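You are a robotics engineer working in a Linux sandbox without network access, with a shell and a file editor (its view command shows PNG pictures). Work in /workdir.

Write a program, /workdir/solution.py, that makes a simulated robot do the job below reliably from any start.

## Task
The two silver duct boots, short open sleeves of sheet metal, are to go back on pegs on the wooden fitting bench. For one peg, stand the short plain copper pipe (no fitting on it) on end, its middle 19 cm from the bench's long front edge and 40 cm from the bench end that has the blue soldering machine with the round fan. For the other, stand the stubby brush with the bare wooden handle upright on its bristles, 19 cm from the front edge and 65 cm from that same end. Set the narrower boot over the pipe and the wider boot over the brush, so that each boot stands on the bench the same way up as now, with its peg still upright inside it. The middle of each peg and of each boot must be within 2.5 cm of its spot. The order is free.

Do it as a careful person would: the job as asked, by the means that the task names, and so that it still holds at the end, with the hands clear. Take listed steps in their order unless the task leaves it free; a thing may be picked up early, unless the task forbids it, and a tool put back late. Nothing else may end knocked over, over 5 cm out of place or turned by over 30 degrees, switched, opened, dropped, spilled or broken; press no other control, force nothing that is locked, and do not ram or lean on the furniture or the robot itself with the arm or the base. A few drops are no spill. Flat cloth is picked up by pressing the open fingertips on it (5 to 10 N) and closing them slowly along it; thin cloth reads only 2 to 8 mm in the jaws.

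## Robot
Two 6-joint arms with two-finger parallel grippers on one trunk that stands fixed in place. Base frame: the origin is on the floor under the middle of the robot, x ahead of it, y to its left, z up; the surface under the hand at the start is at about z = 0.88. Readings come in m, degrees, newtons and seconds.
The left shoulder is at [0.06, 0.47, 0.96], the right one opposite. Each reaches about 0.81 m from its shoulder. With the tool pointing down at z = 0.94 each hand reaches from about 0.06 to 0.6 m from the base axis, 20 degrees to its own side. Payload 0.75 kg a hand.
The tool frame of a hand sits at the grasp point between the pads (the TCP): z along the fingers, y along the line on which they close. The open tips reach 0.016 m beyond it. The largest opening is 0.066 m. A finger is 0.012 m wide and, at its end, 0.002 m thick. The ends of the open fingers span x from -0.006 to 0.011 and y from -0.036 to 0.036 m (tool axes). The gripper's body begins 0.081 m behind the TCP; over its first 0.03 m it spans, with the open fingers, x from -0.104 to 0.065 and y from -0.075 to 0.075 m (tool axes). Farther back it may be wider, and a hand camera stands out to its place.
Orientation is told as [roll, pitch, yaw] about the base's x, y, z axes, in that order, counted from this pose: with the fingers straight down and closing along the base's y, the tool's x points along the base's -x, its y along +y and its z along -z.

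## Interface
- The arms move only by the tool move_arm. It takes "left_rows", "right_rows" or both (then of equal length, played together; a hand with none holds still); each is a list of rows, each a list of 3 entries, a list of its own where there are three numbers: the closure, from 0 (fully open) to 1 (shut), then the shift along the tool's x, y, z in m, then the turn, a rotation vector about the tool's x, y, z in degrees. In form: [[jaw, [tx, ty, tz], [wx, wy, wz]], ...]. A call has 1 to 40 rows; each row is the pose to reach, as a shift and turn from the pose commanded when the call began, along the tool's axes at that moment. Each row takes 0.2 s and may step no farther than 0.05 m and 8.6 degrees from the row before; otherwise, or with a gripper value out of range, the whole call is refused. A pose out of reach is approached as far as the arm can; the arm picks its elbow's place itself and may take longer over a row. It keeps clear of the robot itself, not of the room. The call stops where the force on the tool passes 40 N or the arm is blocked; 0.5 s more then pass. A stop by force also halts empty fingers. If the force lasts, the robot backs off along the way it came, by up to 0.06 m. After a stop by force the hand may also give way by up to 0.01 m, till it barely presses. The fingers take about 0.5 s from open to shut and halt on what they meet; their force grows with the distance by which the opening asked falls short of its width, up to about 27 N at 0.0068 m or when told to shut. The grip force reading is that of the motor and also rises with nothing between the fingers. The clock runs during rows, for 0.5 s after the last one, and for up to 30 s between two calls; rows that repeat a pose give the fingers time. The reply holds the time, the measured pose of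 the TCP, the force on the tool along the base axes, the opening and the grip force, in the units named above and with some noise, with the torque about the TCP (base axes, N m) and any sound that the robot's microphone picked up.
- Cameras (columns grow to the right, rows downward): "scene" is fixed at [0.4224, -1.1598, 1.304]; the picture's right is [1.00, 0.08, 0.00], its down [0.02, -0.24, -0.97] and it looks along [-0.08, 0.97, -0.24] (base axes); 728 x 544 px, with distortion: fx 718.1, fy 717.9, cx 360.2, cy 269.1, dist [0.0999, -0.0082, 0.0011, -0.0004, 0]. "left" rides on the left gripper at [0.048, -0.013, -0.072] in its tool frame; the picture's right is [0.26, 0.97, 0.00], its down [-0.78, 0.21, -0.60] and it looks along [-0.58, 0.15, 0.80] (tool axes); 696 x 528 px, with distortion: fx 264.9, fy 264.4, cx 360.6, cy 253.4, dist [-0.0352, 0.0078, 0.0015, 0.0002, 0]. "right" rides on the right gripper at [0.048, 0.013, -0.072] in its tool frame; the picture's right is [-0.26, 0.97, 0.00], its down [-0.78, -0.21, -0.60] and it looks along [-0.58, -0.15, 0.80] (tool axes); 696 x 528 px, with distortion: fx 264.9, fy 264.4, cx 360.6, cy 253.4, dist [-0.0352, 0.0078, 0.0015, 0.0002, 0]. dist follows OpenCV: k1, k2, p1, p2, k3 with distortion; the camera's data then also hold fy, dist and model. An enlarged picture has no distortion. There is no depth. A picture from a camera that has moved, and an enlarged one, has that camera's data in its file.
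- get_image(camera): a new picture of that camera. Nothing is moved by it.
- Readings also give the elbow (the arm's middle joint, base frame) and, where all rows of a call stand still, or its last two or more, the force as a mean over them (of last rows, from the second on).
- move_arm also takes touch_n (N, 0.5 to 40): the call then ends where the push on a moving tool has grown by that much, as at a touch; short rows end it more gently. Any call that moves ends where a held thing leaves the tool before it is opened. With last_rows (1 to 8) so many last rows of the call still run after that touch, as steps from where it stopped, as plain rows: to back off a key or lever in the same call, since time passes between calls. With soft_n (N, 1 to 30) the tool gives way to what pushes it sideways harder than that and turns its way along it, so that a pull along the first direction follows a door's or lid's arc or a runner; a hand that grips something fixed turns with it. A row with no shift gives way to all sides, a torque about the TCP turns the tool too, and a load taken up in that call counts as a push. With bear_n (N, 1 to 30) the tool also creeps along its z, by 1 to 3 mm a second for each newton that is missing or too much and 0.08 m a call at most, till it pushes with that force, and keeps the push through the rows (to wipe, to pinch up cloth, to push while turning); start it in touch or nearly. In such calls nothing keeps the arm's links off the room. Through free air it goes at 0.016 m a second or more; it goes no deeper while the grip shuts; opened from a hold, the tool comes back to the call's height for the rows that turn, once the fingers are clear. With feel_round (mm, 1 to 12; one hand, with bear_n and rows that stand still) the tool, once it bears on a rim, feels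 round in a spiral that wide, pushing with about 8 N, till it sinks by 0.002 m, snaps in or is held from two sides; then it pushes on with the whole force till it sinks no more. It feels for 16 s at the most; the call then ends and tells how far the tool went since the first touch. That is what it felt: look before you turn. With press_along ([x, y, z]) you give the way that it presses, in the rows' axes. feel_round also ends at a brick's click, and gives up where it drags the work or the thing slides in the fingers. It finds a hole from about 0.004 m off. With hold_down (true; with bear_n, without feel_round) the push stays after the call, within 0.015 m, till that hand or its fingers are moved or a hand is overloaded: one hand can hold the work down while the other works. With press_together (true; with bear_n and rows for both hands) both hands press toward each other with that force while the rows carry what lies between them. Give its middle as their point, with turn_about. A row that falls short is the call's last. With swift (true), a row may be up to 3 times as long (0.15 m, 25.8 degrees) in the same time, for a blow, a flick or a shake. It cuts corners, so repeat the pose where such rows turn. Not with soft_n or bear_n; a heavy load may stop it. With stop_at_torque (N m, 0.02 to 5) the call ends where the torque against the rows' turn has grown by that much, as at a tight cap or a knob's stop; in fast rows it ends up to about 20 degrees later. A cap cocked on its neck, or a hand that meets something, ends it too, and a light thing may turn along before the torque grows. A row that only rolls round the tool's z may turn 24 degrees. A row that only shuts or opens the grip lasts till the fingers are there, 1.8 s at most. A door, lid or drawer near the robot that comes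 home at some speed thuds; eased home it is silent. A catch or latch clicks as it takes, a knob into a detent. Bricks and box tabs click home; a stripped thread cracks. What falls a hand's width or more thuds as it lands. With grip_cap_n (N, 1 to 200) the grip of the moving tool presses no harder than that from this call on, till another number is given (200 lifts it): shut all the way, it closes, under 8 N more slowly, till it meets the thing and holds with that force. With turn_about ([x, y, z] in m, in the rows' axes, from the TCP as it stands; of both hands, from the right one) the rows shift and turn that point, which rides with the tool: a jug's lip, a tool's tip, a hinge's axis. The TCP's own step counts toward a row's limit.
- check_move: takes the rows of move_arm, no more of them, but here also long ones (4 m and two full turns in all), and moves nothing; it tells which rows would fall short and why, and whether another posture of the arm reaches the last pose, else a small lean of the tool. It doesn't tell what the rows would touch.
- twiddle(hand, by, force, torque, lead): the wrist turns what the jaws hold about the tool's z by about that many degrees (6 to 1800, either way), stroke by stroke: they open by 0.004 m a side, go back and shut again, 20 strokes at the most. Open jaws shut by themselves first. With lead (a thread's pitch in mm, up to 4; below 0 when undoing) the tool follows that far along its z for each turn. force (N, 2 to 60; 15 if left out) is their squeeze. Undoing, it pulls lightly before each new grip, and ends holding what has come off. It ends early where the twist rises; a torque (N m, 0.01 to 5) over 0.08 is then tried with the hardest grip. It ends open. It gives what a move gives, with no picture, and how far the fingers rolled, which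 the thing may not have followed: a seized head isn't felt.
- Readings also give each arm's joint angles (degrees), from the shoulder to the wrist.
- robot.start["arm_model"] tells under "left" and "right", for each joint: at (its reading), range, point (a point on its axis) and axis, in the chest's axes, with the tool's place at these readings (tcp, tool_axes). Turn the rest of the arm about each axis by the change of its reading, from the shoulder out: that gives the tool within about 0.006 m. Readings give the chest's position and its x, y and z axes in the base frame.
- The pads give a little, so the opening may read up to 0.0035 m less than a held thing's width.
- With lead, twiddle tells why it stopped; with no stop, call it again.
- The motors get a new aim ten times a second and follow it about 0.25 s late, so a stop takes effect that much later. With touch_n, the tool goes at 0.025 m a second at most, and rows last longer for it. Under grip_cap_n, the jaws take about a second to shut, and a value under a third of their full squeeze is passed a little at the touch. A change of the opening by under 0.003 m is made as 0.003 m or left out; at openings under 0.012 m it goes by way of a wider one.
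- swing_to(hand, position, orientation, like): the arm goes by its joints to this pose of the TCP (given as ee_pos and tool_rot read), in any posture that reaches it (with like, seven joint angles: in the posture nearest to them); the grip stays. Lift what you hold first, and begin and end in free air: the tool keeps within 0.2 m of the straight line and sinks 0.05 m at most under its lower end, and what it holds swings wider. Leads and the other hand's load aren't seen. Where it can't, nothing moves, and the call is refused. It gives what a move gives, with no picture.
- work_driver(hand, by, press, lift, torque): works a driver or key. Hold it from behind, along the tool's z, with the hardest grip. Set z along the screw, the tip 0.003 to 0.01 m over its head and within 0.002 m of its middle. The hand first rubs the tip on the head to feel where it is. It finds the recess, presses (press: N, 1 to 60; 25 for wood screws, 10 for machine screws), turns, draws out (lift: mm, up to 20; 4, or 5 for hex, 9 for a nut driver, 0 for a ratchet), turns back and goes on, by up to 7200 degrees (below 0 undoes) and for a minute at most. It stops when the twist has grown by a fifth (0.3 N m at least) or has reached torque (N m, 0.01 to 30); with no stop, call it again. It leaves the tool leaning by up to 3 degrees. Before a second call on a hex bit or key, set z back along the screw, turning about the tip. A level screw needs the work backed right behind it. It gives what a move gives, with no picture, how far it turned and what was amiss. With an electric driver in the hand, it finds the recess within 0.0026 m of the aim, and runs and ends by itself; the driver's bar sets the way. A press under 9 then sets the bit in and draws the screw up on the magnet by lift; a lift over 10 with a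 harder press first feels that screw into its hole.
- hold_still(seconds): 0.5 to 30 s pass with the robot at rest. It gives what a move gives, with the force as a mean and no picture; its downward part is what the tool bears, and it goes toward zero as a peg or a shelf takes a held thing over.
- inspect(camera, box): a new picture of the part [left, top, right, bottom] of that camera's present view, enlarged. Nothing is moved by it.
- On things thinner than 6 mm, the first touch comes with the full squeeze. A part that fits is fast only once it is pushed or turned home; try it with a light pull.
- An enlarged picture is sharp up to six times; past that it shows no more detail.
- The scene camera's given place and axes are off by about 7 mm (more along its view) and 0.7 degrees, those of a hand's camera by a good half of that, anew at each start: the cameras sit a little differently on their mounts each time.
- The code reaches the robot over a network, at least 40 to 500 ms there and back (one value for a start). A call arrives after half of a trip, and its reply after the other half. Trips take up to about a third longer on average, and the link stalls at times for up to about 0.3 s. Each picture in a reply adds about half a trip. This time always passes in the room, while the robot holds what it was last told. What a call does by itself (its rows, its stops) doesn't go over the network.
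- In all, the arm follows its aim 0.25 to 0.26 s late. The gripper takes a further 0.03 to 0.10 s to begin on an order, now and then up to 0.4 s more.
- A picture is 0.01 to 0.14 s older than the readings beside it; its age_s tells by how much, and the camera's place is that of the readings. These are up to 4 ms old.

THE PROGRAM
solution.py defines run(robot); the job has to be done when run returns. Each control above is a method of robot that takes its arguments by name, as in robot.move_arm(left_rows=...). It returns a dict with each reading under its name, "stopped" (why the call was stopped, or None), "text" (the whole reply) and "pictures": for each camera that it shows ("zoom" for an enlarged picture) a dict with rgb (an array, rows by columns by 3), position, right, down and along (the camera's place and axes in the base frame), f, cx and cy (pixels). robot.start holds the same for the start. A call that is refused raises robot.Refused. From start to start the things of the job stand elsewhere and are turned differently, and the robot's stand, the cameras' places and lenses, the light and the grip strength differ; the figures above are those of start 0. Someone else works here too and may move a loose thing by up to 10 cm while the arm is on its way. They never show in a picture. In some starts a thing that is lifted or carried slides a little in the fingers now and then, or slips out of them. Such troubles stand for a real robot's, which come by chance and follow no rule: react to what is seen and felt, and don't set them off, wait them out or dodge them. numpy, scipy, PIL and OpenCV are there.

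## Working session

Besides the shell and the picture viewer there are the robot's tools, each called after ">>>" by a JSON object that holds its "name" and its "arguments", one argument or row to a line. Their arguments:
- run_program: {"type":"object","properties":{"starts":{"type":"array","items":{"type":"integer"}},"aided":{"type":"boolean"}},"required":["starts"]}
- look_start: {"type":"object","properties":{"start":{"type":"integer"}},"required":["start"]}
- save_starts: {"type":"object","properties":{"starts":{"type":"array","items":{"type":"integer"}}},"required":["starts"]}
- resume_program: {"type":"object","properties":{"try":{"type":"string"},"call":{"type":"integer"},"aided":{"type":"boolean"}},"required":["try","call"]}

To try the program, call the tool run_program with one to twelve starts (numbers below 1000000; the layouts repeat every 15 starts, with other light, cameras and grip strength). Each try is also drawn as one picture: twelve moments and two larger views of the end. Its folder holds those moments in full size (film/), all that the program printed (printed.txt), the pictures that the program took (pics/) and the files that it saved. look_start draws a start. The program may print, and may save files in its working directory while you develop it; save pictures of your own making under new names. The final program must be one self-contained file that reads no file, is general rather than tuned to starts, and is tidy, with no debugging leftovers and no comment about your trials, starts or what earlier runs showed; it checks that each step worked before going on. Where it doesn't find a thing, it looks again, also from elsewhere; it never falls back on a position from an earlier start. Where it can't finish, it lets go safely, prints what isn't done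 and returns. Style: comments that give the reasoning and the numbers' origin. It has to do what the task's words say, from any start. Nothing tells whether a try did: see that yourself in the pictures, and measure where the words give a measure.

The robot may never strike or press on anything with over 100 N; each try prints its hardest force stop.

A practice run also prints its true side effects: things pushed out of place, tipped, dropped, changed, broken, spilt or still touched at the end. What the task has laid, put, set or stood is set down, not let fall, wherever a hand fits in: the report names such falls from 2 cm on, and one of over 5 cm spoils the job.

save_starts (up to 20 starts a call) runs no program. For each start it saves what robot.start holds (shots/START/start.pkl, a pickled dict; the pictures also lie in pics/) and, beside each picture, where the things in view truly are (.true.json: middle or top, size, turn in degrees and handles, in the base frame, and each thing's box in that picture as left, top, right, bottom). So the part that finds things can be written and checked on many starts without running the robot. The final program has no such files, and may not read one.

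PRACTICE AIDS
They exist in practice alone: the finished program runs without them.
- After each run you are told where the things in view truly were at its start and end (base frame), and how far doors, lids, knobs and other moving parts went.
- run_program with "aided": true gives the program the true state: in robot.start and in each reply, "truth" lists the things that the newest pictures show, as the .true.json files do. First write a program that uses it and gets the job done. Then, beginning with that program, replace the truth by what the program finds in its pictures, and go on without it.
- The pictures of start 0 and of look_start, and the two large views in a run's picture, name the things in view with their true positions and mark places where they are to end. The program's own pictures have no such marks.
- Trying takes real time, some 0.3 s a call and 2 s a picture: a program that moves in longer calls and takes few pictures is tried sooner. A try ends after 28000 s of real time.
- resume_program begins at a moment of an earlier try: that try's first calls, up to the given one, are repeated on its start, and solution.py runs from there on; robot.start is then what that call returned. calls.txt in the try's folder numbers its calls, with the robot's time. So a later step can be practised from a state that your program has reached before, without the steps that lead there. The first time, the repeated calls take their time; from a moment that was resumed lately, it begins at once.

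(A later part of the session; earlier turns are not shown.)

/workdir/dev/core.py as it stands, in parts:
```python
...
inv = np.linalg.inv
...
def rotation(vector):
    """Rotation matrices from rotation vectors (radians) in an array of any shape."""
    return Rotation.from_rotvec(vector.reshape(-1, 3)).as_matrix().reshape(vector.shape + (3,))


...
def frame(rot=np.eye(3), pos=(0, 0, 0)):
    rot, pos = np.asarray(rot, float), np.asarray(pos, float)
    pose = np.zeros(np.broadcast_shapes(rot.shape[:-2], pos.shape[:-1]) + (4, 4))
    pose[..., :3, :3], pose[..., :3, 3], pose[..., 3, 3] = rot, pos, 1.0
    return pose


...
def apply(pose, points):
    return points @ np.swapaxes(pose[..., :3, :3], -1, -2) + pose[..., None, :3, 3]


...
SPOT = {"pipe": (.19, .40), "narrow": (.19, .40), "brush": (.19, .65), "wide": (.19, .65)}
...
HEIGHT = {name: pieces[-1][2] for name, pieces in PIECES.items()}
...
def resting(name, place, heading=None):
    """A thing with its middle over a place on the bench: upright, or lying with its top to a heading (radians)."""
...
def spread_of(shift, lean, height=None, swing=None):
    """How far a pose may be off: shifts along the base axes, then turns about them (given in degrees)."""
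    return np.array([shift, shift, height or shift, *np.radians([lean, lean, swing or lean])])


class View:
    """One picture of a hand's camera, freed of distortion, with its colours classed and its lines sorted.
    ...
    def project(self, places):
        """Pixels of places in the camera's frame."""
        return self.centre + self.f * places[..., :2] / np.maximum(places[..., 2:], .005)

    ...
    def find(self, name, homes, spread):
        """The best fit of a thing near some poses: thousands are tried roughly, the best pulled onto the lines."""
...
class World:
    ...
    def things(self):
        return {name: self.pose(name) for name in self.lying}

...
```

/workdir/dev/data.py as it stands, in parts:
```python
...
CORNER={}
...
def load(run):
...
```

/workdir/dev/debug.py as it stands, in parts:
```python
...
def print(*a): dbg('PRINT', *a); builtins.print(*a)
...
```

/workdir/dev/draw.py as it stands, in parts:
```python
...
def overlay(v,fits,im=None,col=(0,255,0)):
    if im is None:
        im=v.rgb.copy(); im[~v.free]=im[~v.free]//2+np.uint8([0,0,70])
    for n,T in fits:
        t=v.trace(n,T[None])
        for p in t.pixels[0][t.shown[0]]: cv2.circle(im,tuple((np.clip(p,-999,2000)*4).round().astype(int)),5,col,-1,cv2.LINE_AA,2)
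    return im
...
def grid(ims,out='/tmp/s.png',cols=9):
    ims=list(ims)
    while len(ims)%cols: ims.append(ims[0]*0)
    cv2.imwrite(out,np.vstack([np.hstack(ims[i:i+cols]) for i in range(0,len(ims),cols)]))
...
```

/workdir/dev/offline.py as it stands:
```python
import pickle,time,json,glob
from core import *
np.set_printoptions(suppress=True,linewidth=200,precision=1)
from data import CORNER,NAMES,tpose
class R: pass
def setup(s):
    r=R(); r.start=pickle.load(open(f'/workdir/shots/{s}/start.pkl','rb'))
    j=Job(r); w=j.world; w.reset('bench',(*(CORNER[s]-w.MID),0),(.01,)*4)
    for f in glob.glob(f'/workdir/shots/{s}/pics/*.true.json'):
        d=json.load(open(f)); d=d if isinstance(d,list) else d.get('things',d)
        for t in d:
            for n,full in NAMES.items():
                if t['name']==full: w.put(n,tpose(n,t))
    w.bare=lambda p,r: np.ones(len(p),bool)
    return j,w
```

>>> {"name": "run_program", "arguments": {
  "starts": [112,113,114,115,116,117,118,119,120,121,122,123]
}}

```text
start 112: the program ran to its end; ended at 265 s after 139 calls; force stops 0; side effects: none; picture: runs/016_start112/film.png
truly, at the start (base frame, m): rough pipe end middle [0.355, -0.23, 0.893], turned 90.0 degrees; paste brush middle [0.303, -0.065, 0.922], turned -51.0 degrees; hundred millimetre duct collar middle [0.345, -0.434, 0.925], turned 53.0 degrees; hundred and fifty millimetre duct collar middle [0.262, 0.211, 0.925], turned -1.0 degrees; solder reel middle [0.6, -0.51, 0.9], turned 90.0 degrees; lugged cable middle [0.555, 0.088, 0.891], turned -90.0 degrees; lugged cable middle [0.6, 0.088, 0.891], turned -90.0 degrees; flux brush middle [0.71, -0.44, 0.92], turned 90.0 degrees; cable tray middle [0.6, 0.16, 0.89],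 turned -90.0 degrees; sleeved cable middle [0.555, 0.232, 0.891], turned -90.0 degrees; lugged cable middle [0.645, 0.088, 0.891], turned -90.0 degrees; open flux tin middle [0.7, -0.53, 0.895], turned 90.0 degrees; sleeved cable middle [0.6, 0.232, 0.891], turned -90.0 degrees; forty millimetre plastic elbow middle [0.35, 0.43, 0.902], turned 90.0 degrees
truly, at the end (base frame, m): rough pipe end middle [0.389, -0.225, 0.935], turned 60.0 degrees; paste brush middle [0.391, 0.02, 0.922], turned -36.0 degrees; hundred millimetre duct collar middle [0.388, -0.232, 0.925], turned 67.0 degrees; hundred and fifty millimetre duct collar middle [0.39, 0.022, 0.925], turned -52.0 degrees; solder reel middle [0.6, -0.51, 0.9], turned 90.0 degrees; sleeved cable middle [0.555, 0.232, 0.891], turned -90.0 degrees; sleeved cable middle [0.6, 0.232, 0.891], turned -90.0 degrees; joint tray middle [0.6, 0.6, 0.89], turned -90.0 degrees

start 113: the program ran to its end; ended at 349 s after 151 calls; force stops 0; side effects: none; picture: runs/016_start113/film.png
truly, at the start (base frame, m): rough pipe end middle [0.405, -0.13, 0.893], turned 90.0 degrees; fitting bench top [0.38, 0.75, 0.88], turned 90.0 degrees; paste brush middle [0.385, -0.021, 0.922], turned -149.0 degrees; hundred millimetre duct collar middle [0.371, -0.271, 0.925], turned 49.0 degrees; hundred and fifty millimetre duct collar middle [0.44, 0.296, 0.925], turned -76.0 degrees; lugged cable middle [0.605, 0.188, 0.891], turned -90.0 degrees
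truly, at the end (base frame, m): rough pipe end middle [0.444, -0.13, 0.935], turned -134.0 degrees; fitting bench top [0.38, 0.75, 0.88], turned 90.0 degrees; paste brush middle [0.444, 0.12, 0.922], turned -118.0 degrees; hundred millimetre duct collar middle [0.435, -0.128, 0.925], turned 91.0 degrees; hundred and fifty millimetre duct collar middle [0.446, 0.119, 0.925], turned -66.0 degrees; forty millimetre plastic elbow middle [0.4, 0.53, 0.902], turned 90.0 degrees; sleeved cable middle [0.605, 0.332, 0.891], turned -90.0 degrees; solder reel middle [0.65, -0.41, 0.9], turned 90.0 degrees
Trouble: the narrower boot is not where it was

start 114: the program ran to its end; ended at 384 s after 190 calls; force stops 0; side effects: none; picture: runs/016_start114/film.png
truly, at the start (base frame, m): rough pipe end middle [0.405, -0.23, 0.893], turned 90.0 degrees; fitting bench top [0.38, 0.65, 0.88], turned 90.0 degrees; paste brush middle [0.357, -0.174, 0.922], turned 55.0 degrees; hundred millimetre duct collar middle [0.42, -0.332, 0.925], turned 126.0 degrees; hundred and fifty millimetre duct collar middle [0.389, 0.219, 0.925], turned -135.0 degrees; lugged cable middle [0.605, 0.088, 0.891], turned -90.0 degrees; lugged cable middle [0.65, 0.088, 0.891], turned -90.0 degrees; sleeved cable middle [0.605, 0.232, 0.891], turned -90.0 degrees; cable tray middle [0.65, 0.16, 0.89], turned -90.0 degrees; forty millimetre plastic elbow middle [0.4, 0.43, 0.902], turned 90.0 degrees; solder reel middle [0.65, -0.51, 0.9], turned 90.0 degrees; sleeved cable middle [0.65, 0.232, 0.891], turned -90.0 degrees; lugged cable middle [0.695, 0.088, 0.891], turned -90.0 degrees
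truly, at the end (base frame, m): 
Trouble: the copper pipe cannot be made out from close by

start 115: the program ran to its end; ended at 259 s after 139 calls; force stops 0; side effects: none; picture: runs/016_start115/film.png
truly, at the start (base frame, m): rough pipe end middle [0.355, -0.18, 0.893], turned 90.0 degrees; fitting bench top [0.33, 0.7, 0.88], turned 90.0 degrees; paste brush middle [0.324, -0.039, 0.922], turned 63.0 degrees; hundred millimetre duct collar middle [0.286, -0.323, 0.925], turned 87.0 degrees; hundred and fifty millimetre duct collar middle [0.31, 0.21, 0.925], turned 121.0 degrees; lugged cable middle [0.555, 0.138, 0.891], turned -90.0 degrees; lugged cable middle [0.6, 0.138, 0.891], turned -90.0 degrees; cable tray middle [0.6, 0.21, 0.89], turned -90.0 degrees; sleeved cable middle [0.555, 0.282, 0.891], turned -90.0 degrees; lugged cable middle [0.645, 0.138, 0.891], turned -90.0 degrees; sleeved cable middle [0.6, 0.282, 0.891], turned -90.0 degrees; solder reel middle [0.6, -0.46, 0.9], turned 90.0 degrees
truly, at the end (base frame, m): rough pipe end middle [0.393, -0.187, 0.935], turned 59.0 degrees; fitting bench top [0.33, 0.7, 0.88], turned 90.0 degrees; paste brush middle [0.397, 0.066, 0.922], turned 93.0 degrees; hundred millimetre duct collar middle [0.385, -0.183, 0.925], turned 112.0 degrees; hundred and fifty millimetre duct collar middle [0.394, 0.067, 0.925], turned 95.0 degrees; forty millimetre plastic elbow middle [0.35, 0.48, 0.902], turned 90.0 degrees; sleeved cable middle [0.555, 0.282, 0.891], turned -90.0 degrees; solder reel middle [0.6, -0.46, 0.9], turned 90.0 degrees; press joint middle [0.531, 0.65, 0.898], turned -89.0 degrees; sleeved cable middle [0.6, 0.282, 0.891], turned -90.0 degrees
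Trouble: the narrower boot is not where it was

start 116: the program ran to its end; ended at 259 s after 137 calls; force stops 0; side effects: none; picture: runs/016_start116/film.png
truly, at the start (base frame, m): rough pipe end middle [0.405, -0.18, 0.893], turned 90.0 degrees; fitting bench top [0.38, 0.7, 0.88], turned 90.0 degrees; paste brush middle [0.39, -0.102, 0.922], turned 118.0 degrees; hundred millimetre duct collar middle [0.336, -0.298, 0.925], turned -14.0 degrees; hundred and fifty millimetre duct collar middle [0.443, 0.313, 0.925], turned 143.0 degrees; lugged cable middle [0.605, 0.138, 0.891], turned -90.0 degrees; lugged cable middle [0.65, 0.138, 0.891], turned -90.0 degrees; sleeved cable middle [0.605, 0.282, 0.891], turned -90.0 degrees; cable tray middle [0.65, 0.21, 0.89], turned -90.0 degrees
truly, at the end (base frame, m): rough pipe end middle [0.443, -0.18, 0.935], turned 30.0 degrees; fitting bench top [0.38, 0.7, 0.88], turned 90.0 degrees; paste brush middle [0.438, 0.069, 0.922], turned 148.0 degrees; hundred millimetre duct collar middle [0.434, -0.176, 0.925], turned 8.0 degrees; hundred and fifty millimetre duct collar middle [0.439, 0.072, 0.925], turned 143.0 degrees; forty millimetre plastic elbow middle [0.4, 0.48, 0.902], turned 90.0 degrees; sleeved cable middle [0.605, 0.282, 0.891], turned -90.0 degrees; solder reel middle [0.65, -0.46, 0.9], turned 90.0 degrees

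start 117: the program ran to its end; ended at 293 s after 141 calls; force stops 0; side effects: none; picture: runs/016_start117/film.png
truly, at the start (base frame, m): rough pipe end middle [0.355, -0.18, 0.893], turned 90.0 degrees; fitting bench top [0.33, 0.7, 0.88], turned 90.0 degrees; paste brush middle [0.291, -0.073, 0.922], turned -178.0 degrees; hundred millimetre duct collar middle [0.429, -0.407, 0.925], turned 59.0 degrees; hundred and fifty millimetre duct collar middle [0.304, 0.205, 0.925], turned -27.0 degrees; lugged cable middle [0.555, 0.138, 0.891], turned -90.0 degrees; lugged cable middle [0.6, 0.138, 0.891], turned -90.0 degrees; cable tray middle [0.6, 0.21, 0.89], turned -90.0 degrees; sleeved cable middle [0.555, 0.282, 0.891], turned -90.0 degrees; lugged cable middle [0.645, 0.138, 0.891], turned -90.0 degrees; sleeved cable middle [0.6, 0.282, 0.891], turned -90.0 degrees
truly, at the end (base frame, m): rough pipe end middle [0.389, -0.175, 0.935], turned 71.0 degrees; fitting bench top [0.33, 0.7, 0.88], turned 90.0 degrees; paste brush middle [0.397, 0.071, 0.922], turned -150.0 degrees; hundred millimetre duct collar middle [0.391, -0.184, 0.925], turned 82.0 degrees; hundred and fifty millimetre duct collar middle [0.396, 0.071, 0.925], turned -53.0 degrees; forty millimetre plastic elbow middle [0.35, 0.48, 0.902], turned 90.0 degrees; sleeved cable middle [0.555, 0.282, 0.891], turned -90.0 degrees; solder reel middle [0.6, -0.46, 0.9], turned 90.0 degrees; press joint middle [0.531, 0.65, 0.898], turned -89.0 degrees; sleeved cable middle [0.6, 0.282, 0.891], turned -90.0 degrees; press joint middle [0.577, 0.65, 0.898], turned -91.0 degrees

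start 118: the program ran to its end; ended at 279 s after 142 calls; force stops 0; side effects: none; picture: runs/016_start118/film.png
truly, at the start (base frame, m): rough pipe end middle [0.405, -0.18, 0.893], turned 90.0 degrees; fitting bench top [0.38, 0.7, 0.88], turned 90.0 degrees; paste brush middle [0.359, -0.063, 0.922], turned 85.0 degrees; hundred millimetre duct collar middle [0.438, -0.375, 0.925], turned -22.0 degrees; hundred and fifty millimetre duct collar middle [0.351, 0.301, 0.925], turned 127.0 degrees; lugged cable middle [0.605, 0.138, 0.891], turned -90.0 degrees; lugged cable middle [0.65, 0.138, 0.891], turned -90.0 degrees; sleeved cable middle [0.605, 0.282, 0.891], turned -90.0 degrees; cable tray middle [0.65, 0.21, 0.89], turned -90.0 degrees; forty millimetre plastic elbow middle [0.4, 0.48, 0.902], turned 90.0 degrees
truly, at the end (base frame, m): rough pipe end middle [0.436, -0.182, 0.935], turned -105.0 degrees; fitting bench top [0.38, 0.7, 0.88], turned 90.0 degrees; paste brush middle [0.442, 0.069, 0.922], turned 85.0 degrees; hundred millimetre duct collar middle [0.432, -0.175, 0.925], turned 8.0 degrees; hundred and fifty millimetre duct collar middle [0.441, 0.07, 0.925], turned 68.0 degrees; forty millimetre plastic elbow middle [0.4, 0.48, 0.902], turned 90.0 degrees; sleeved cable middle [0.605, 0.282, 0.891], turned -90.0 degrees; solder reel middle [0.65, -0.46, 0.9], turned 90.0 degrees; press joint middle [0.581, 0.65, 0.898], turned -89.0 degrees

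start 119: the program ran to its end; ended at 392 s after 183 calls; force stops 0; side effects: none; picture: runs/016_start119/film.png
truly, at the start (base frame, m): rough pipe end middle [0.355, -0.18, 0.893], turned 90.0 degrees; paste brush middle [0.293, -0.05, 0.922], turned -156.0 degrees; hundred millimetre duct collar middle [0.405, -0.312, 0.925], turned -61.0 degrees; hundred and fifty millimetre duct collar middle [0.334, 0.282, 0.925], turned 124.0 degrees; lugged cable middle [0.555, 0.138, 0.891], turned -90.0 degrees; lugged cable middle [0.6, 0.138, 0.891], turned -90.0 degrees; sleeved cable middle [0.555, 0.282, 0.891], turned -90.0 degrees; cable tray middle [0.6, 0.21, 0.89], turned -90.0 degrees; lugged cable middle [0.645, 0.138, 0.891], turned -90.0 degrees; sleeved cable middle [0.6, 0.282, 0.891], turned -90.0 degrees; forty millimetre plastic elbow middle [0.35, 0.48, 0.902], turned 90.0 degrees; solder reel middle [0.6, -0.46, 0.9], turned 90.0 degrees
truly, at the end (base frame, m): 
Trouble: the brush is not where it was
Trouble: the wider boot cannot be made out from close by

start 120: the program ran to its end; ended at 287 s after 141 calls; force stops 0; side effects: none; picture: runs/016_start120/film.png
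truly, at the start (base frame, m): rough pipe end middle [0.405, -0.18, 0.893], turned 90.0 degrees; fitting bench top [0.38, 0.7, 0.88], turned 90.0 degrees; paste brush middle [0.338, -0.098, 0.922], turned 1.0 degrees; hundred millimetre duct collar middle [0.489, -0.27, 0.925], turned 87.0 degrees; hundred and fifty millimetre duct collar middle [0.417, 0.247, 0.925], turned 121.0 degrees; lugged cable middle [0.605, 0.138, 0.891], turned -90.0 degrees; solder reel middle [0.65, -0.46, 0.9], turned 90.0 degrees; lugged cable middle [0.65, 0.138, 0.891], turned -90.0 degrees; sleeved cable middle [0.605, 0.282, 0.891], turned -90.0 degrees; cable tray middle [0.65, 0.21, 0.89], turned -90.0 degrees; forty millimetre plastic elbow middle [0.4, 0.48, 0.902], turned 90.0 degrees
truly, at the end (base frame, m):

start 121: the program ran to its end; ended at 257 s after 137 calls; force stops 0; side effects: none; picture: runs/016_start121/film.png
truly, at the start (base frame, m): rough pipe end middle [0.355, -0.18, 0.893], turned 90.0 degrees; paste brush middle [0.29, -0.058, 0.922], turned -100.0 degrees; hundred millimetre duct collar middle [0.336, -0.368, 0.925], turned -64.0 degrees; hundred and fifty millimetre duct collar middle [0.309, 0.31, 0.925], turned 174.0 degrees; lugged cable middle [0.555, 0.138, 0.891], turned -90.0 degrees; lugged cable middle [0.6, 0.138, 0.891], turned -90.0 degrees; sleeved cable middle [0.555, 0.282, 0.891], turned -90.0 degrees; cable tray middle [0.6, 0.21, 0.89], turned -90.0 degrees; lugged cable middle [0.645, 0.138, 0.891], turned -90.0 degrees; sleeved cable middle [0.6, 0.282, 0.891], turned -90.0 degrees; forty millimetre plastic elbow middle [0.35, 0.48, 0.902], turned 90.0 degrees; solder reel middle [0.6,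 -0.46, 0.9], turned 90.0 degrees
truly, at the end (base frame, m): rough pipe end middle [0.398, -0.177, 0.935], turned 59.0 degrees; paste brush middle [0.392, 0.07, 0.922], turned -69.0 degrees; hundred millimetre duct collar middle [0.388, -0.178, 0.925], turned -31.0 degrees; hundred and fifty millimetre duct collar middle [0.393, 0.073, 0.925], turned -174.0 degrees; forty millimetre plastic elbow middle [0.35, 0.48, 0.902], turned 90.0 degrees; sleeved cable middle [0.555, 0.282, 0.891], turned -90.0 degrees; solder reel middle [0.6, -0.46, 0.9], turned 90.0 degrees; press joint middle [0.531, 0.65, 0.898], turned -89.0 degrees; sleeved cable middle [0.6, 0.282, 0.891], turned -90.0 degrees; press joint middle [0.577, 0.65, 0.898], turned -91.0 degrees

start 122: the program ran to its end; ended at 334 s after 152 calls; force stops 0; side effects: none; picture: runs/016_start122/film.png
truly, at the start (base frame, m): rough pipe end middle [0.355, -0.18, 0.893], turned 90.0 degrees; paste brush middle [0.284, -0.074, 0.922], turned 108.0 degrees; hundred millimetre duct collar middle [0.308, -0.389, 0.925], turned 31.0 degrees; hundred and fifty millimetre duct collar middle [0.307, 0.238, 0.925], turned -99.0 degrees; lugged cable middle [0.555, 0.138, 0.891], turned -90.0 degrees; solder reel middle [0.6, -0.46, 0.9], turned 90.0 degrees; lugged cable middle [0.6, 0.138, 0.891], turned -90.0 degrees; cable tray middle [0.6, 0.21, 0.89], turned -90.0 degrees; flux brush middle [0.71, -0.39, 0.92], turned 90.0 degrees; sleeved cable middle [0.555, 0.282, 0.891], turned -90.0 degrees; lugged cable middle [0.645, 0.138, 0.891], turned -90.0 degrees; sleeved cable middle [0.6, 0.282, 0.891], turned -90.0 degrees; open flux tin middle [0.7, -0.48, 0.895],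 turned 90.0 degrees
truly, at the end (base frame, m): 
Trouble: the copper pipe is not where it was

start 123: the program ran to its end; ended at 313 s after 149 calls; force stops 0; side effects: none; picture: runs/016_start123/film.png
truly, at the start (base frame, m): rough pipe end middle [0.405, -0.18, 0.893], turned 90.0 degrees; paste brush middle [0.382, -0.116, 0.922], turned -106.0 degrees; hundred millimetre duct collar middle [0.489, -0.385, 0.925], turned -141.0 degrees; hundred and fifty millimetre duct collar middle [0.38, 0.194, 0.925], turned 8.0 degrees; lugged cable middle [0.605, 0.138, 0.891], turned -90.0 degrees; solder reel middle [0.65, -0.46, 0.9], turned 90.0 degrees; lugged cable middle [0.65, 0.138, 0.891], turned -90.0 degrees; sleeved cable middle [0.605, 0.282, 0.891], turned -90.0 degrees; cable tray middle [0.65, 0.21, 0.89], turned -90.0 degrees; flux brush middle [0.76, -0.39, 0.92], turned 90.0 degrees; forty millimetre plastic elbow middle [0.4, 0.48, 0.902], turned 90.0 degrees
truly, at the end (base frame, m): rough pipe end middle [0.442, -0.176, 0.935], turned -30.0 degrees; paste brush middle [0.44, 0.07, 0.922], turned -91.0 degrees; hundred millimetre duct collar middle [0.444, -0.185, 0.925], turned -98.0 degrees; hundred and fifty millimetre duct collar middle [0.445, 0.066, 0.925], turned -8.0 degrees; forty millimetre plastic elbow middle [0.4, 0.48, 0.902], turned 90.0 degrees; sleeved cable middle [0.605, 0.282, 0.891], turned -90.0 degrees; solder reel middle [0.65, -0.46, 0.9], turned 90.0 degrees
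truly, parts that move: hearth gas knob turns from 0 (shut) to 180 (open) degrees: 0 at the start, 0 to 0 on the way, 0 at the end; spark button slides from 0 (shut) to 4 (open) mm: -0 at the start, -0 to -0 on the way, -0 at the end
Trouble: the narrower boot slipped out of the fingers
```

```bash
cd /workdir/runs; ls 016_start114 016_start114/film; ls 016_start114/pics | tail -6; cat 016_start114/pics/$(ls 016_start114/pics | grep json | tail -1); echo; tail -12 016_start114/calls.txt | cut -c1-200; python3 - <<'E'
import cv2,glob,numpy as np
ims=[]
for s in (114,119,120,122):
    f=cv2.imread(f'/workdir/runs/016_start{s}/film.png'); a=f[600:1000,0:640].copy()
    p=cv2.imread(sorted(glob.glob(f'/workdir/runs/016_start{s}/pics/*right.png'))[-1]); p=cv2.resize(p,(527,400))
    cv2.putText(a,str(s),(5,30),0,.8,(0,255,255),2); ims.append(np.hstack([a[:,:590],p]))
cv2.imwrite('/tmp/s.png',np.vstack([np.hstack(ims[:2]),np.hstack(ims[2:])]))
E
```

```text
016_start114:
calls.txt
film
film.png
pics
printed.txt
solution.py

016_start114/film:
00_0s.png
01_20s.png
02_49s.png
03_69s.png
04_89s.png
05_127s.png
06_149s.png
07_195s.png
08_232s.png
09_274s.png
10_341s.png
11_384s.png
217_left.json
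217_left.png
221_right.json
221_right.png
224_left.json
224_left.png
{"position": [0.295, 0.0866, 1.175], "right": [0.3277, 0.9446, -0.0187], "down": [0.5099, -0.1601, 0.8452], "along": [0.7954, -0.2865, -0.5341], "f": 264.9, "cx": 360.6, "cy": 253.4, "fy": 264.4, "dist": [-0.0352, 0.0078, 0.0015, 0.0002, 0], "model": "radial", "age_s": 0.034}
179 344.6 s move_arm
180 346.9 s move_arm
181 348.2 s move_arm
182 352.8 s move_arm
183 352.9 s get_image
184 361.5 s move_arm
185 364.8 s move_arm
186 365.0 s get_image
187 370.8 s move_arm
188 375.5 s move_arm
189 375.7 s get_image
190 384.3 s move_arm
```

View /tmp/s.png

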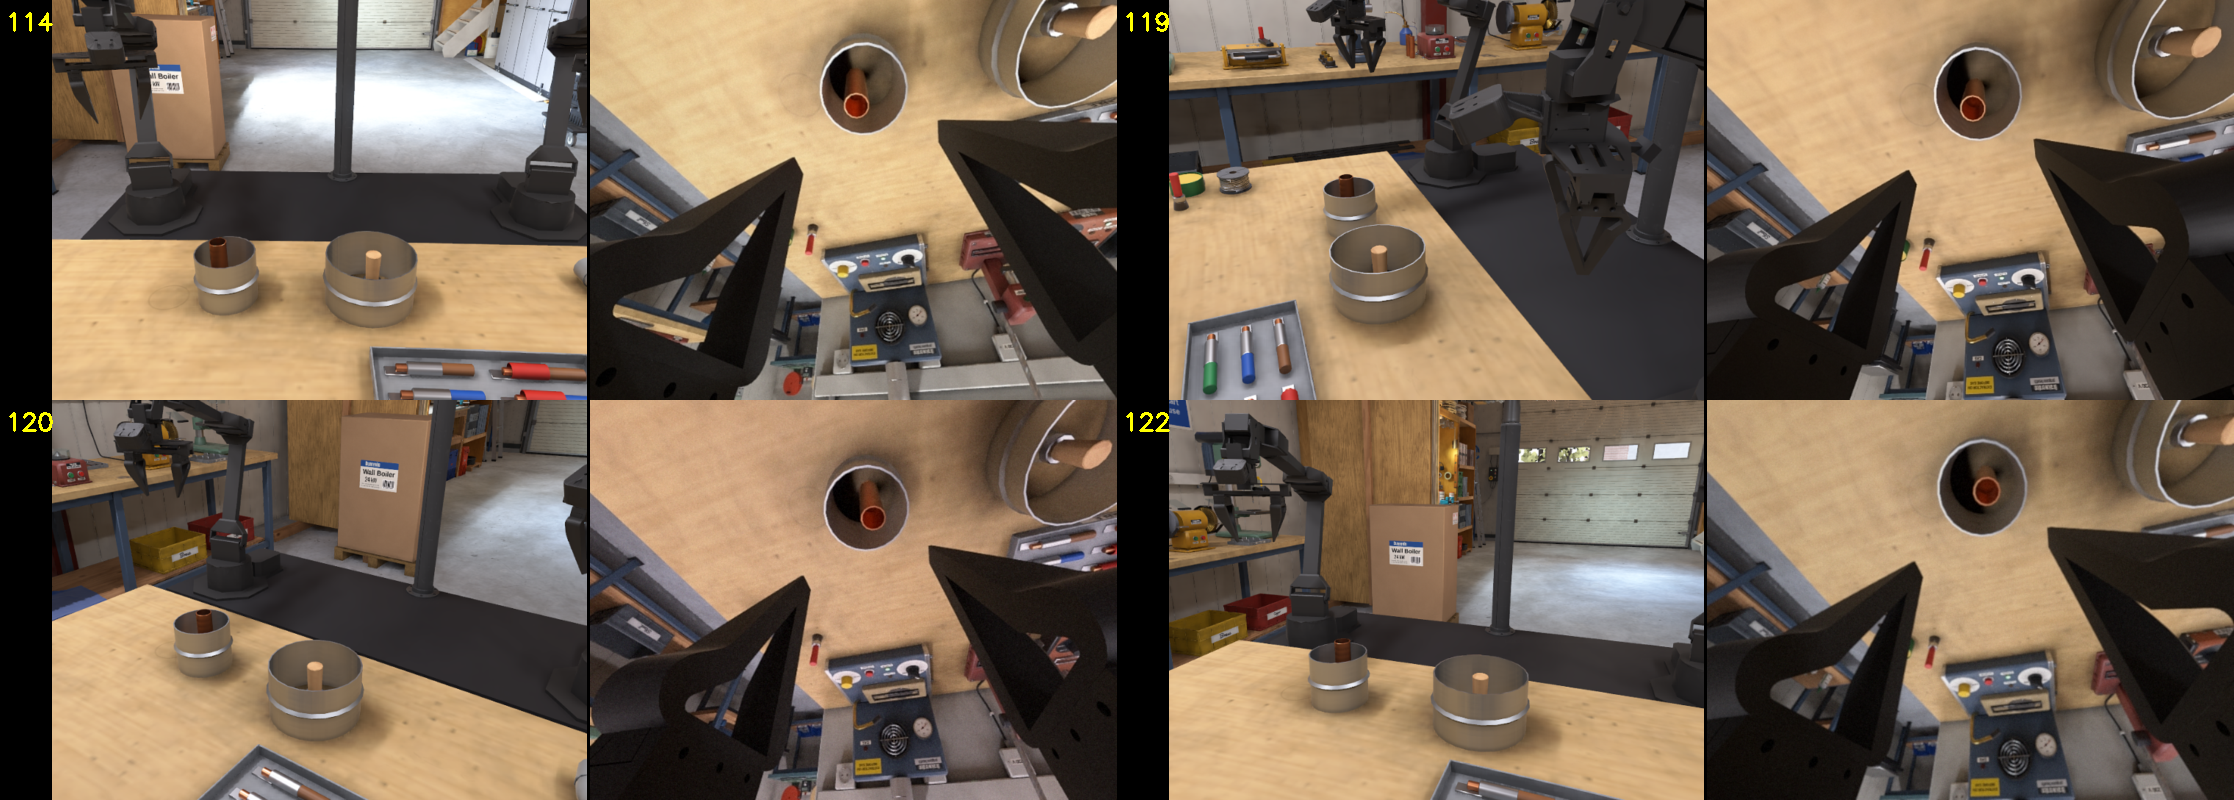

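```bash
cd /workdir/runs; python3 - <<'E'
import cv2,glob,numpy as np
def fr(r,k): return cv2.imread(sorted(glob.glob(f'/workdir/runs/{r}/film/*.png'))[k])
print(fr('016_start114',0).shape)
rows=[]
for a,b in (('016_start119','015_start104'),('016_start120','015_start105'),('016_start122','015_start107'),('016_start114',None)):
    ims=[fr(a,0),fr(a,-1),fr(b,-1) if b else fr(a,-1)*0]
    rows.append(np.hstack([cv2.resize(i,None,fx=480/i.shape[1],fy=480/i.shape[1],interpolation=cv2.INTER_AREA) for i in ims]))
cv2.imwrite('/tmp/s.png',np.vstack(rows))
E
```

```text
(400, 640, 3)
```

View /tmp/s.png

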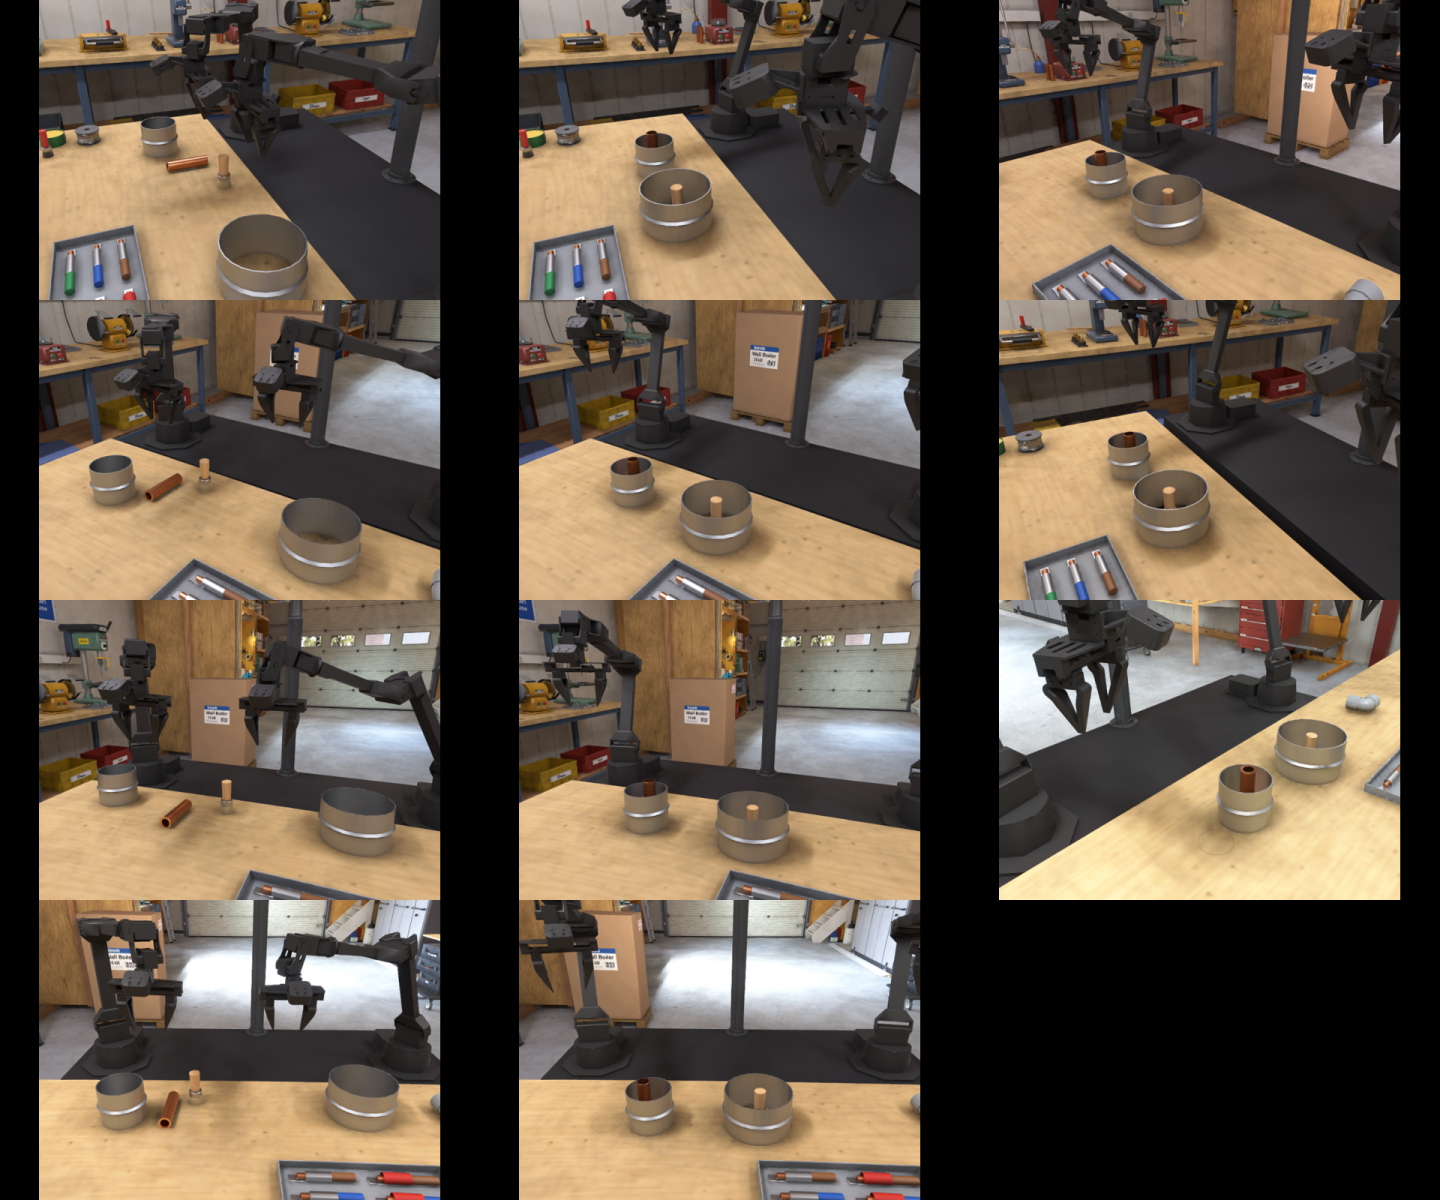

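```bash
cd /workdir/dev; cat > endcheck.py <<'E'
"""dev: measure a run's end from the scene camera's last film frame, calibrated on the true start places"""
from core import *
from draw import *
from data import CORNER
import json,glob,sys
np.set_printoptions(suppress=True,linewidth=200,precision=0)
def free(s,light,o):
    f=np.ones(light.shape,bool); f[[0,1,-2,-1]]=f[:,[0,1,-2,-1]]=False; return f
View._beside_fingers=free
from offline import setup
def view(run,im):
    c=json.load(open(f'/workdir/runs/{run}/pics/000_scene.json')); w,h=cv2.imread(f'/workdir/runs/{run}/pics/000_scene.png').shape[1::-1]
    k=min(640/w,400/h); W,H=round(w*k),round(h*k); x0,y0=(640-W)//2,(400-H)//2
    c['rgb']=cv2.resize(im[y0:y0+H,x0:x0+W],(w,h),interpolation=cv2.INTER_CUBIC)[...,::-1].copy(); return View(c,np.eye(4),.066)
def top(n,p): return p[:3,3]+p[:3,2]*HEIGHT[n]
ims=[]
for run in sys.argv[1:]:
    s=int(run.split('start')[1])%15; j,w=setup(s); fs=sorted(glob.glob(f'/workdir/runs/{run}/film/*.png'))
    v=view(run,cv2.imread(fs[0])); cam=v.pose; v.things=w.things; obs=[]
    for n,p in w.things.items():
        f=v.find(n,p,spread_of(.012,1)); 
        if f.quality>.3 and f.share>.5:
            for pt in (top,middle): obs.append((pt(n,p),v.project(apply(inv(cam),pt(n,f.pose)[None]))[0]))
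    P,U=map(np.array,zip(*obs)); mk=lambda x: cam@frame(rotation(x[3:]),x[:3])
    r=least_squares(lambda x: np.r_[(v.project(apply(inv(mk(x)),P))-U).ravel(),x/spread_of(.008,.7)],np.zeros(6),loss='soft_l1'); cam=mk(r.x)
    v=view(run,cv2.imread(fs[-1])); v.pose=cam; out=[]
    for n in ('wide','narrow','pipe','brush'):
        spot=np.array([CORNER[s][0]+SPOT[n][0],CORNER[s][1]+SPOT[n][1],.88]); f=v.find(n,resting(n,spot),spread_of(.015,.5,.001)); v.things[n]=f.pose
        d=top(n,f.pose)-cam[:3,3]; t=cam[:3,3]+d*(.88+HEIGHT[n]-cam[2,3])/d[2]; out.append(f'{n} {(t-spot)[:2]*1000} q{f.quality:.2f}')
    print(run,f'cal {len(P)//2} {np.abs(r.fun[:-6]).max():.1f}px |',*out,flush=True)
    c=v.project(apply(inv(cam),(top('wide',v.things['wide'])+top('narrow',v.things['narrow']))[None]/2))[0].astype(int); y0,x0=max(c[1]-80,0),max(c[0]-180,0)
    ims.append(cv2.resize(overlay(v,list(v.things.items()))[y0:y0+220,x0:x0+360],(720,440))[...,::-1].copy())
grid(ims,'/tmp/s.png',3)
E
python3 endcheck.py 016_start113 016_start115 016_start121 016_start114 016_start119 016_start120 016_start122 015_start106
```

```text
016_start113 cal 4 0.3px | wide [ 6.2 -1.2] q0.47 narrow [-4.8  0.6] q0.53 pipe [ 4.3 -5.2] q0.54 brush [ 4.2 -2.1] q0.47
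016_start115 cal 4 0.6px | wide [ 3.2 -2.3] q0.51 narrow [-5.5 -3.7] q0.55 pipe [ 2.5 -8.8] q0.51 brush [ 6.2 -4.4] q0.56
016_start121 cal 4 0.6px | wide [2.6 3.1] q0.46 narrow [-2.1  1.8] q0.59 pipe [7.7 2. ] q0.45 brush [ 2. -1.] q0.55
016_start114 cal 4 0.5px | wide [-0.   0.9] q0.47 narrow [-0.9 10. ] q0.55 pipe [2.  0.3] q0.57 brush [-5.8  5.9] q0.57
016_start119 cal 4 0.5px | wide [ 3.3 -0.8] q0.57 narrow [-2.4  6.7] q0.55 pipe [1.2 0.9] q0.50 brush [ 1.5 -0.8] q0.65
016_start120 cal 4 1.0px | wide [3.7 2.1] q0.52 narrow [ 1.1 -0.4] q0.56 pipe [1.8 7. ] q0.51 brush [4.6 2. ] q0.64
016_start122 cal 4 0.8px | wide [2.9 2. ] q0.47 narrow [ 1.9 -4.9] q0.53 pipe [-5.5 -0.4] q0.56 brush [4.9 3.1] q0.61
015_start106 cal 4 0.6px | wide [-1.1  0.6] q0.55 narrow [ 0.7 -5.2] q0.52 pipe [-3.4  3. ] q0.48 brush [2.6 1.9] q0.58
```

View /tmp/s.png

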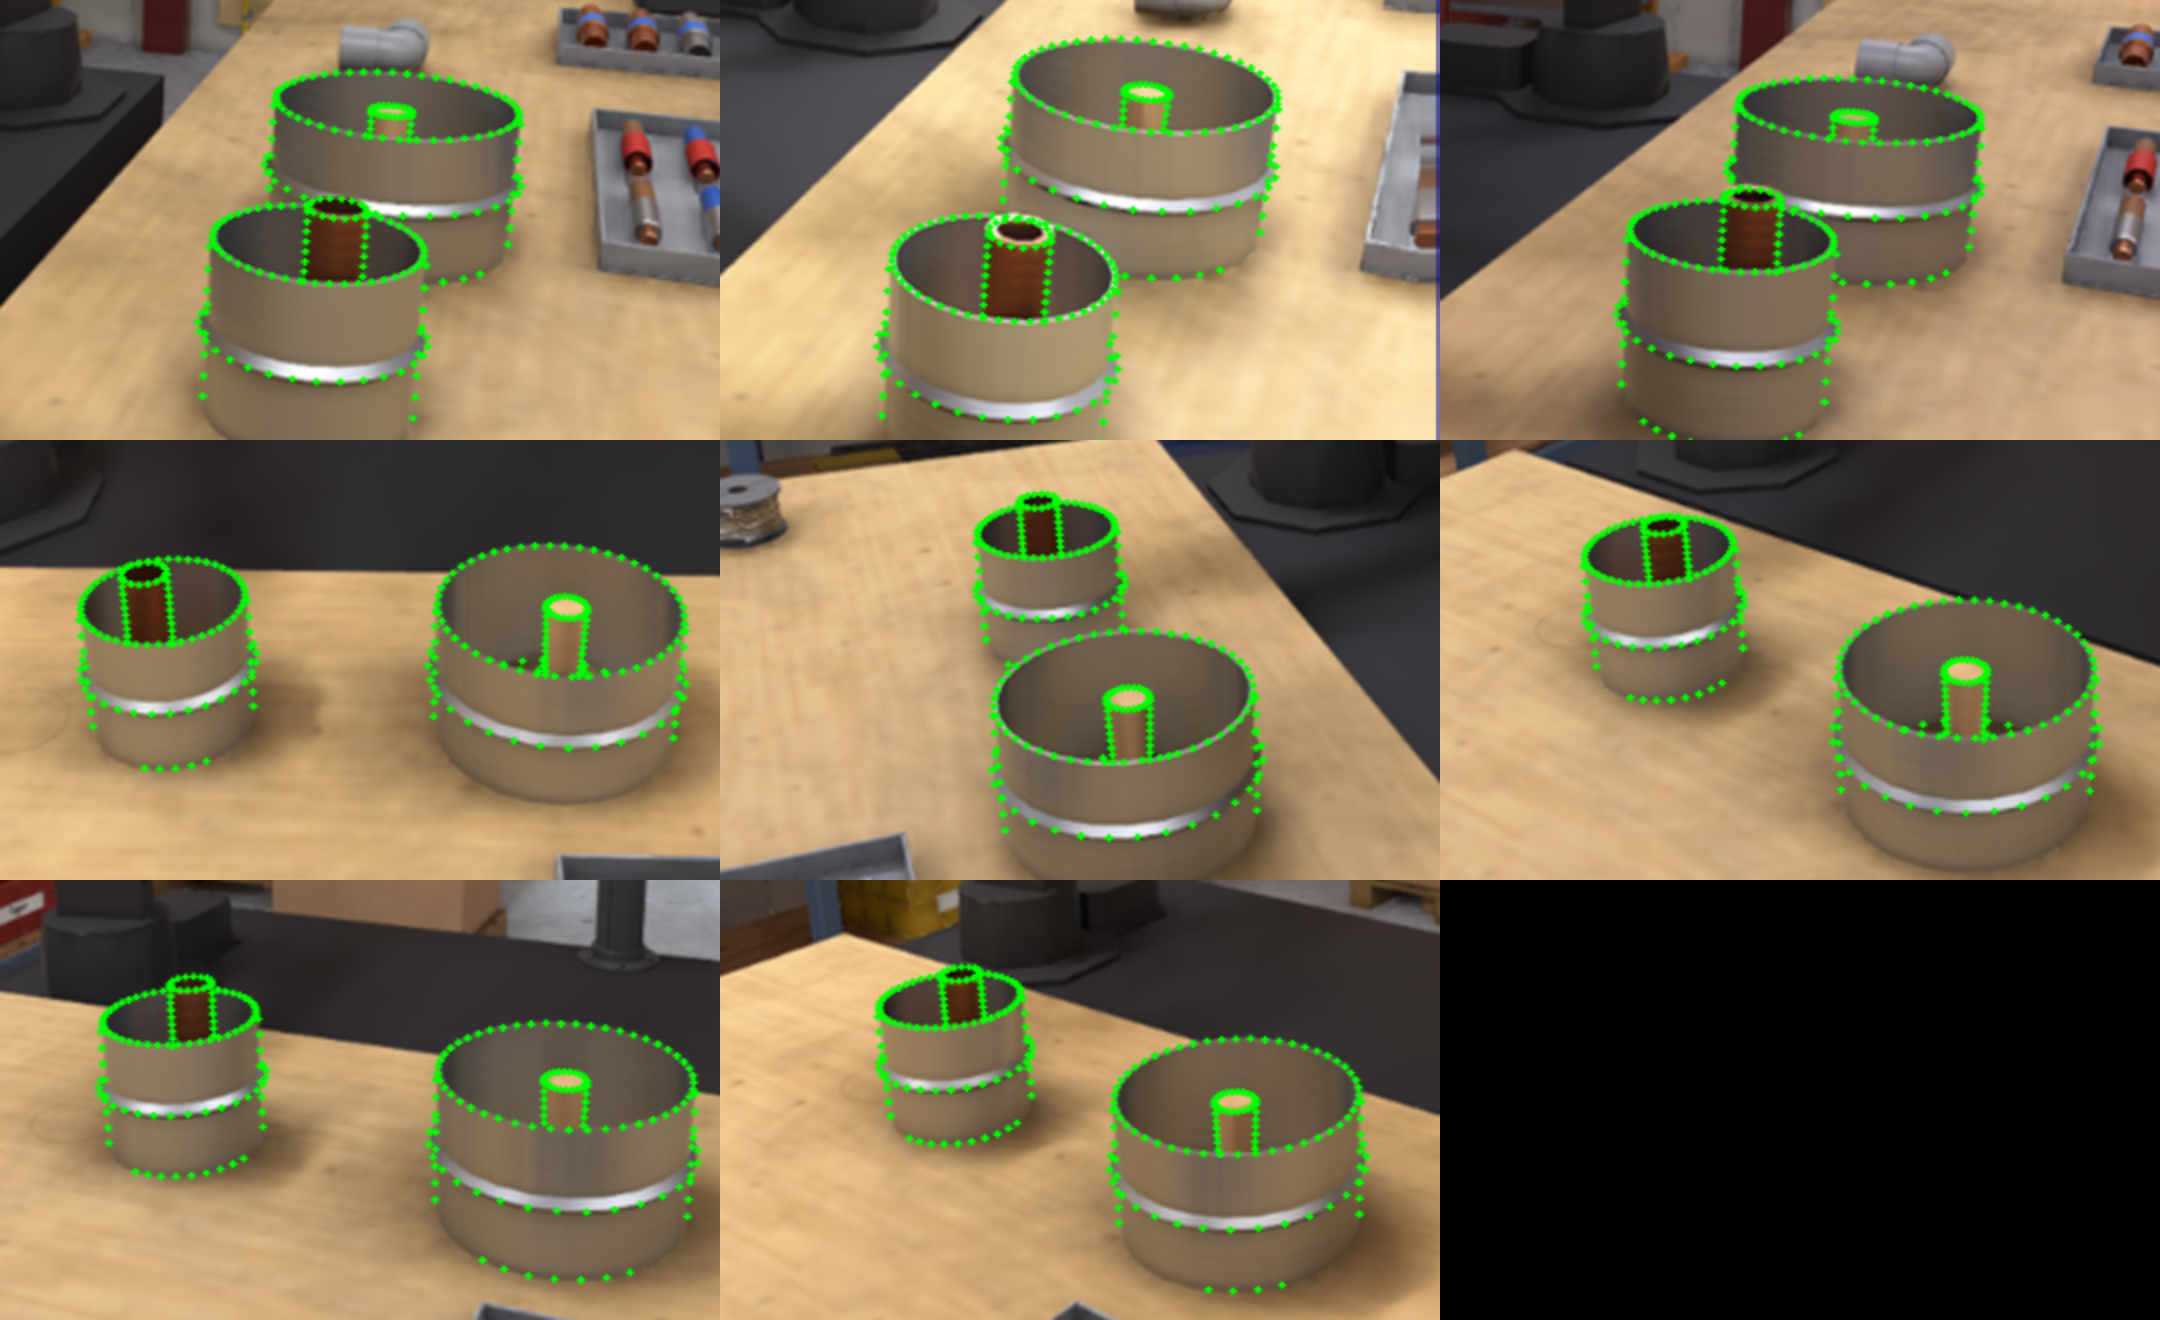

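```bash
cd /workdir/runs; python3 - <<'E'
import cv2,numpy as np
cv2.imwrite('/tmp/s.png',np.vstack([cv2.imread(f'/workdir/runs/016_start{s}/film.png')[:600] for s in (114,119)]))
E
cmp /workdir/solution.py 016_start123/solution.py && echo same
```

```text
same
```

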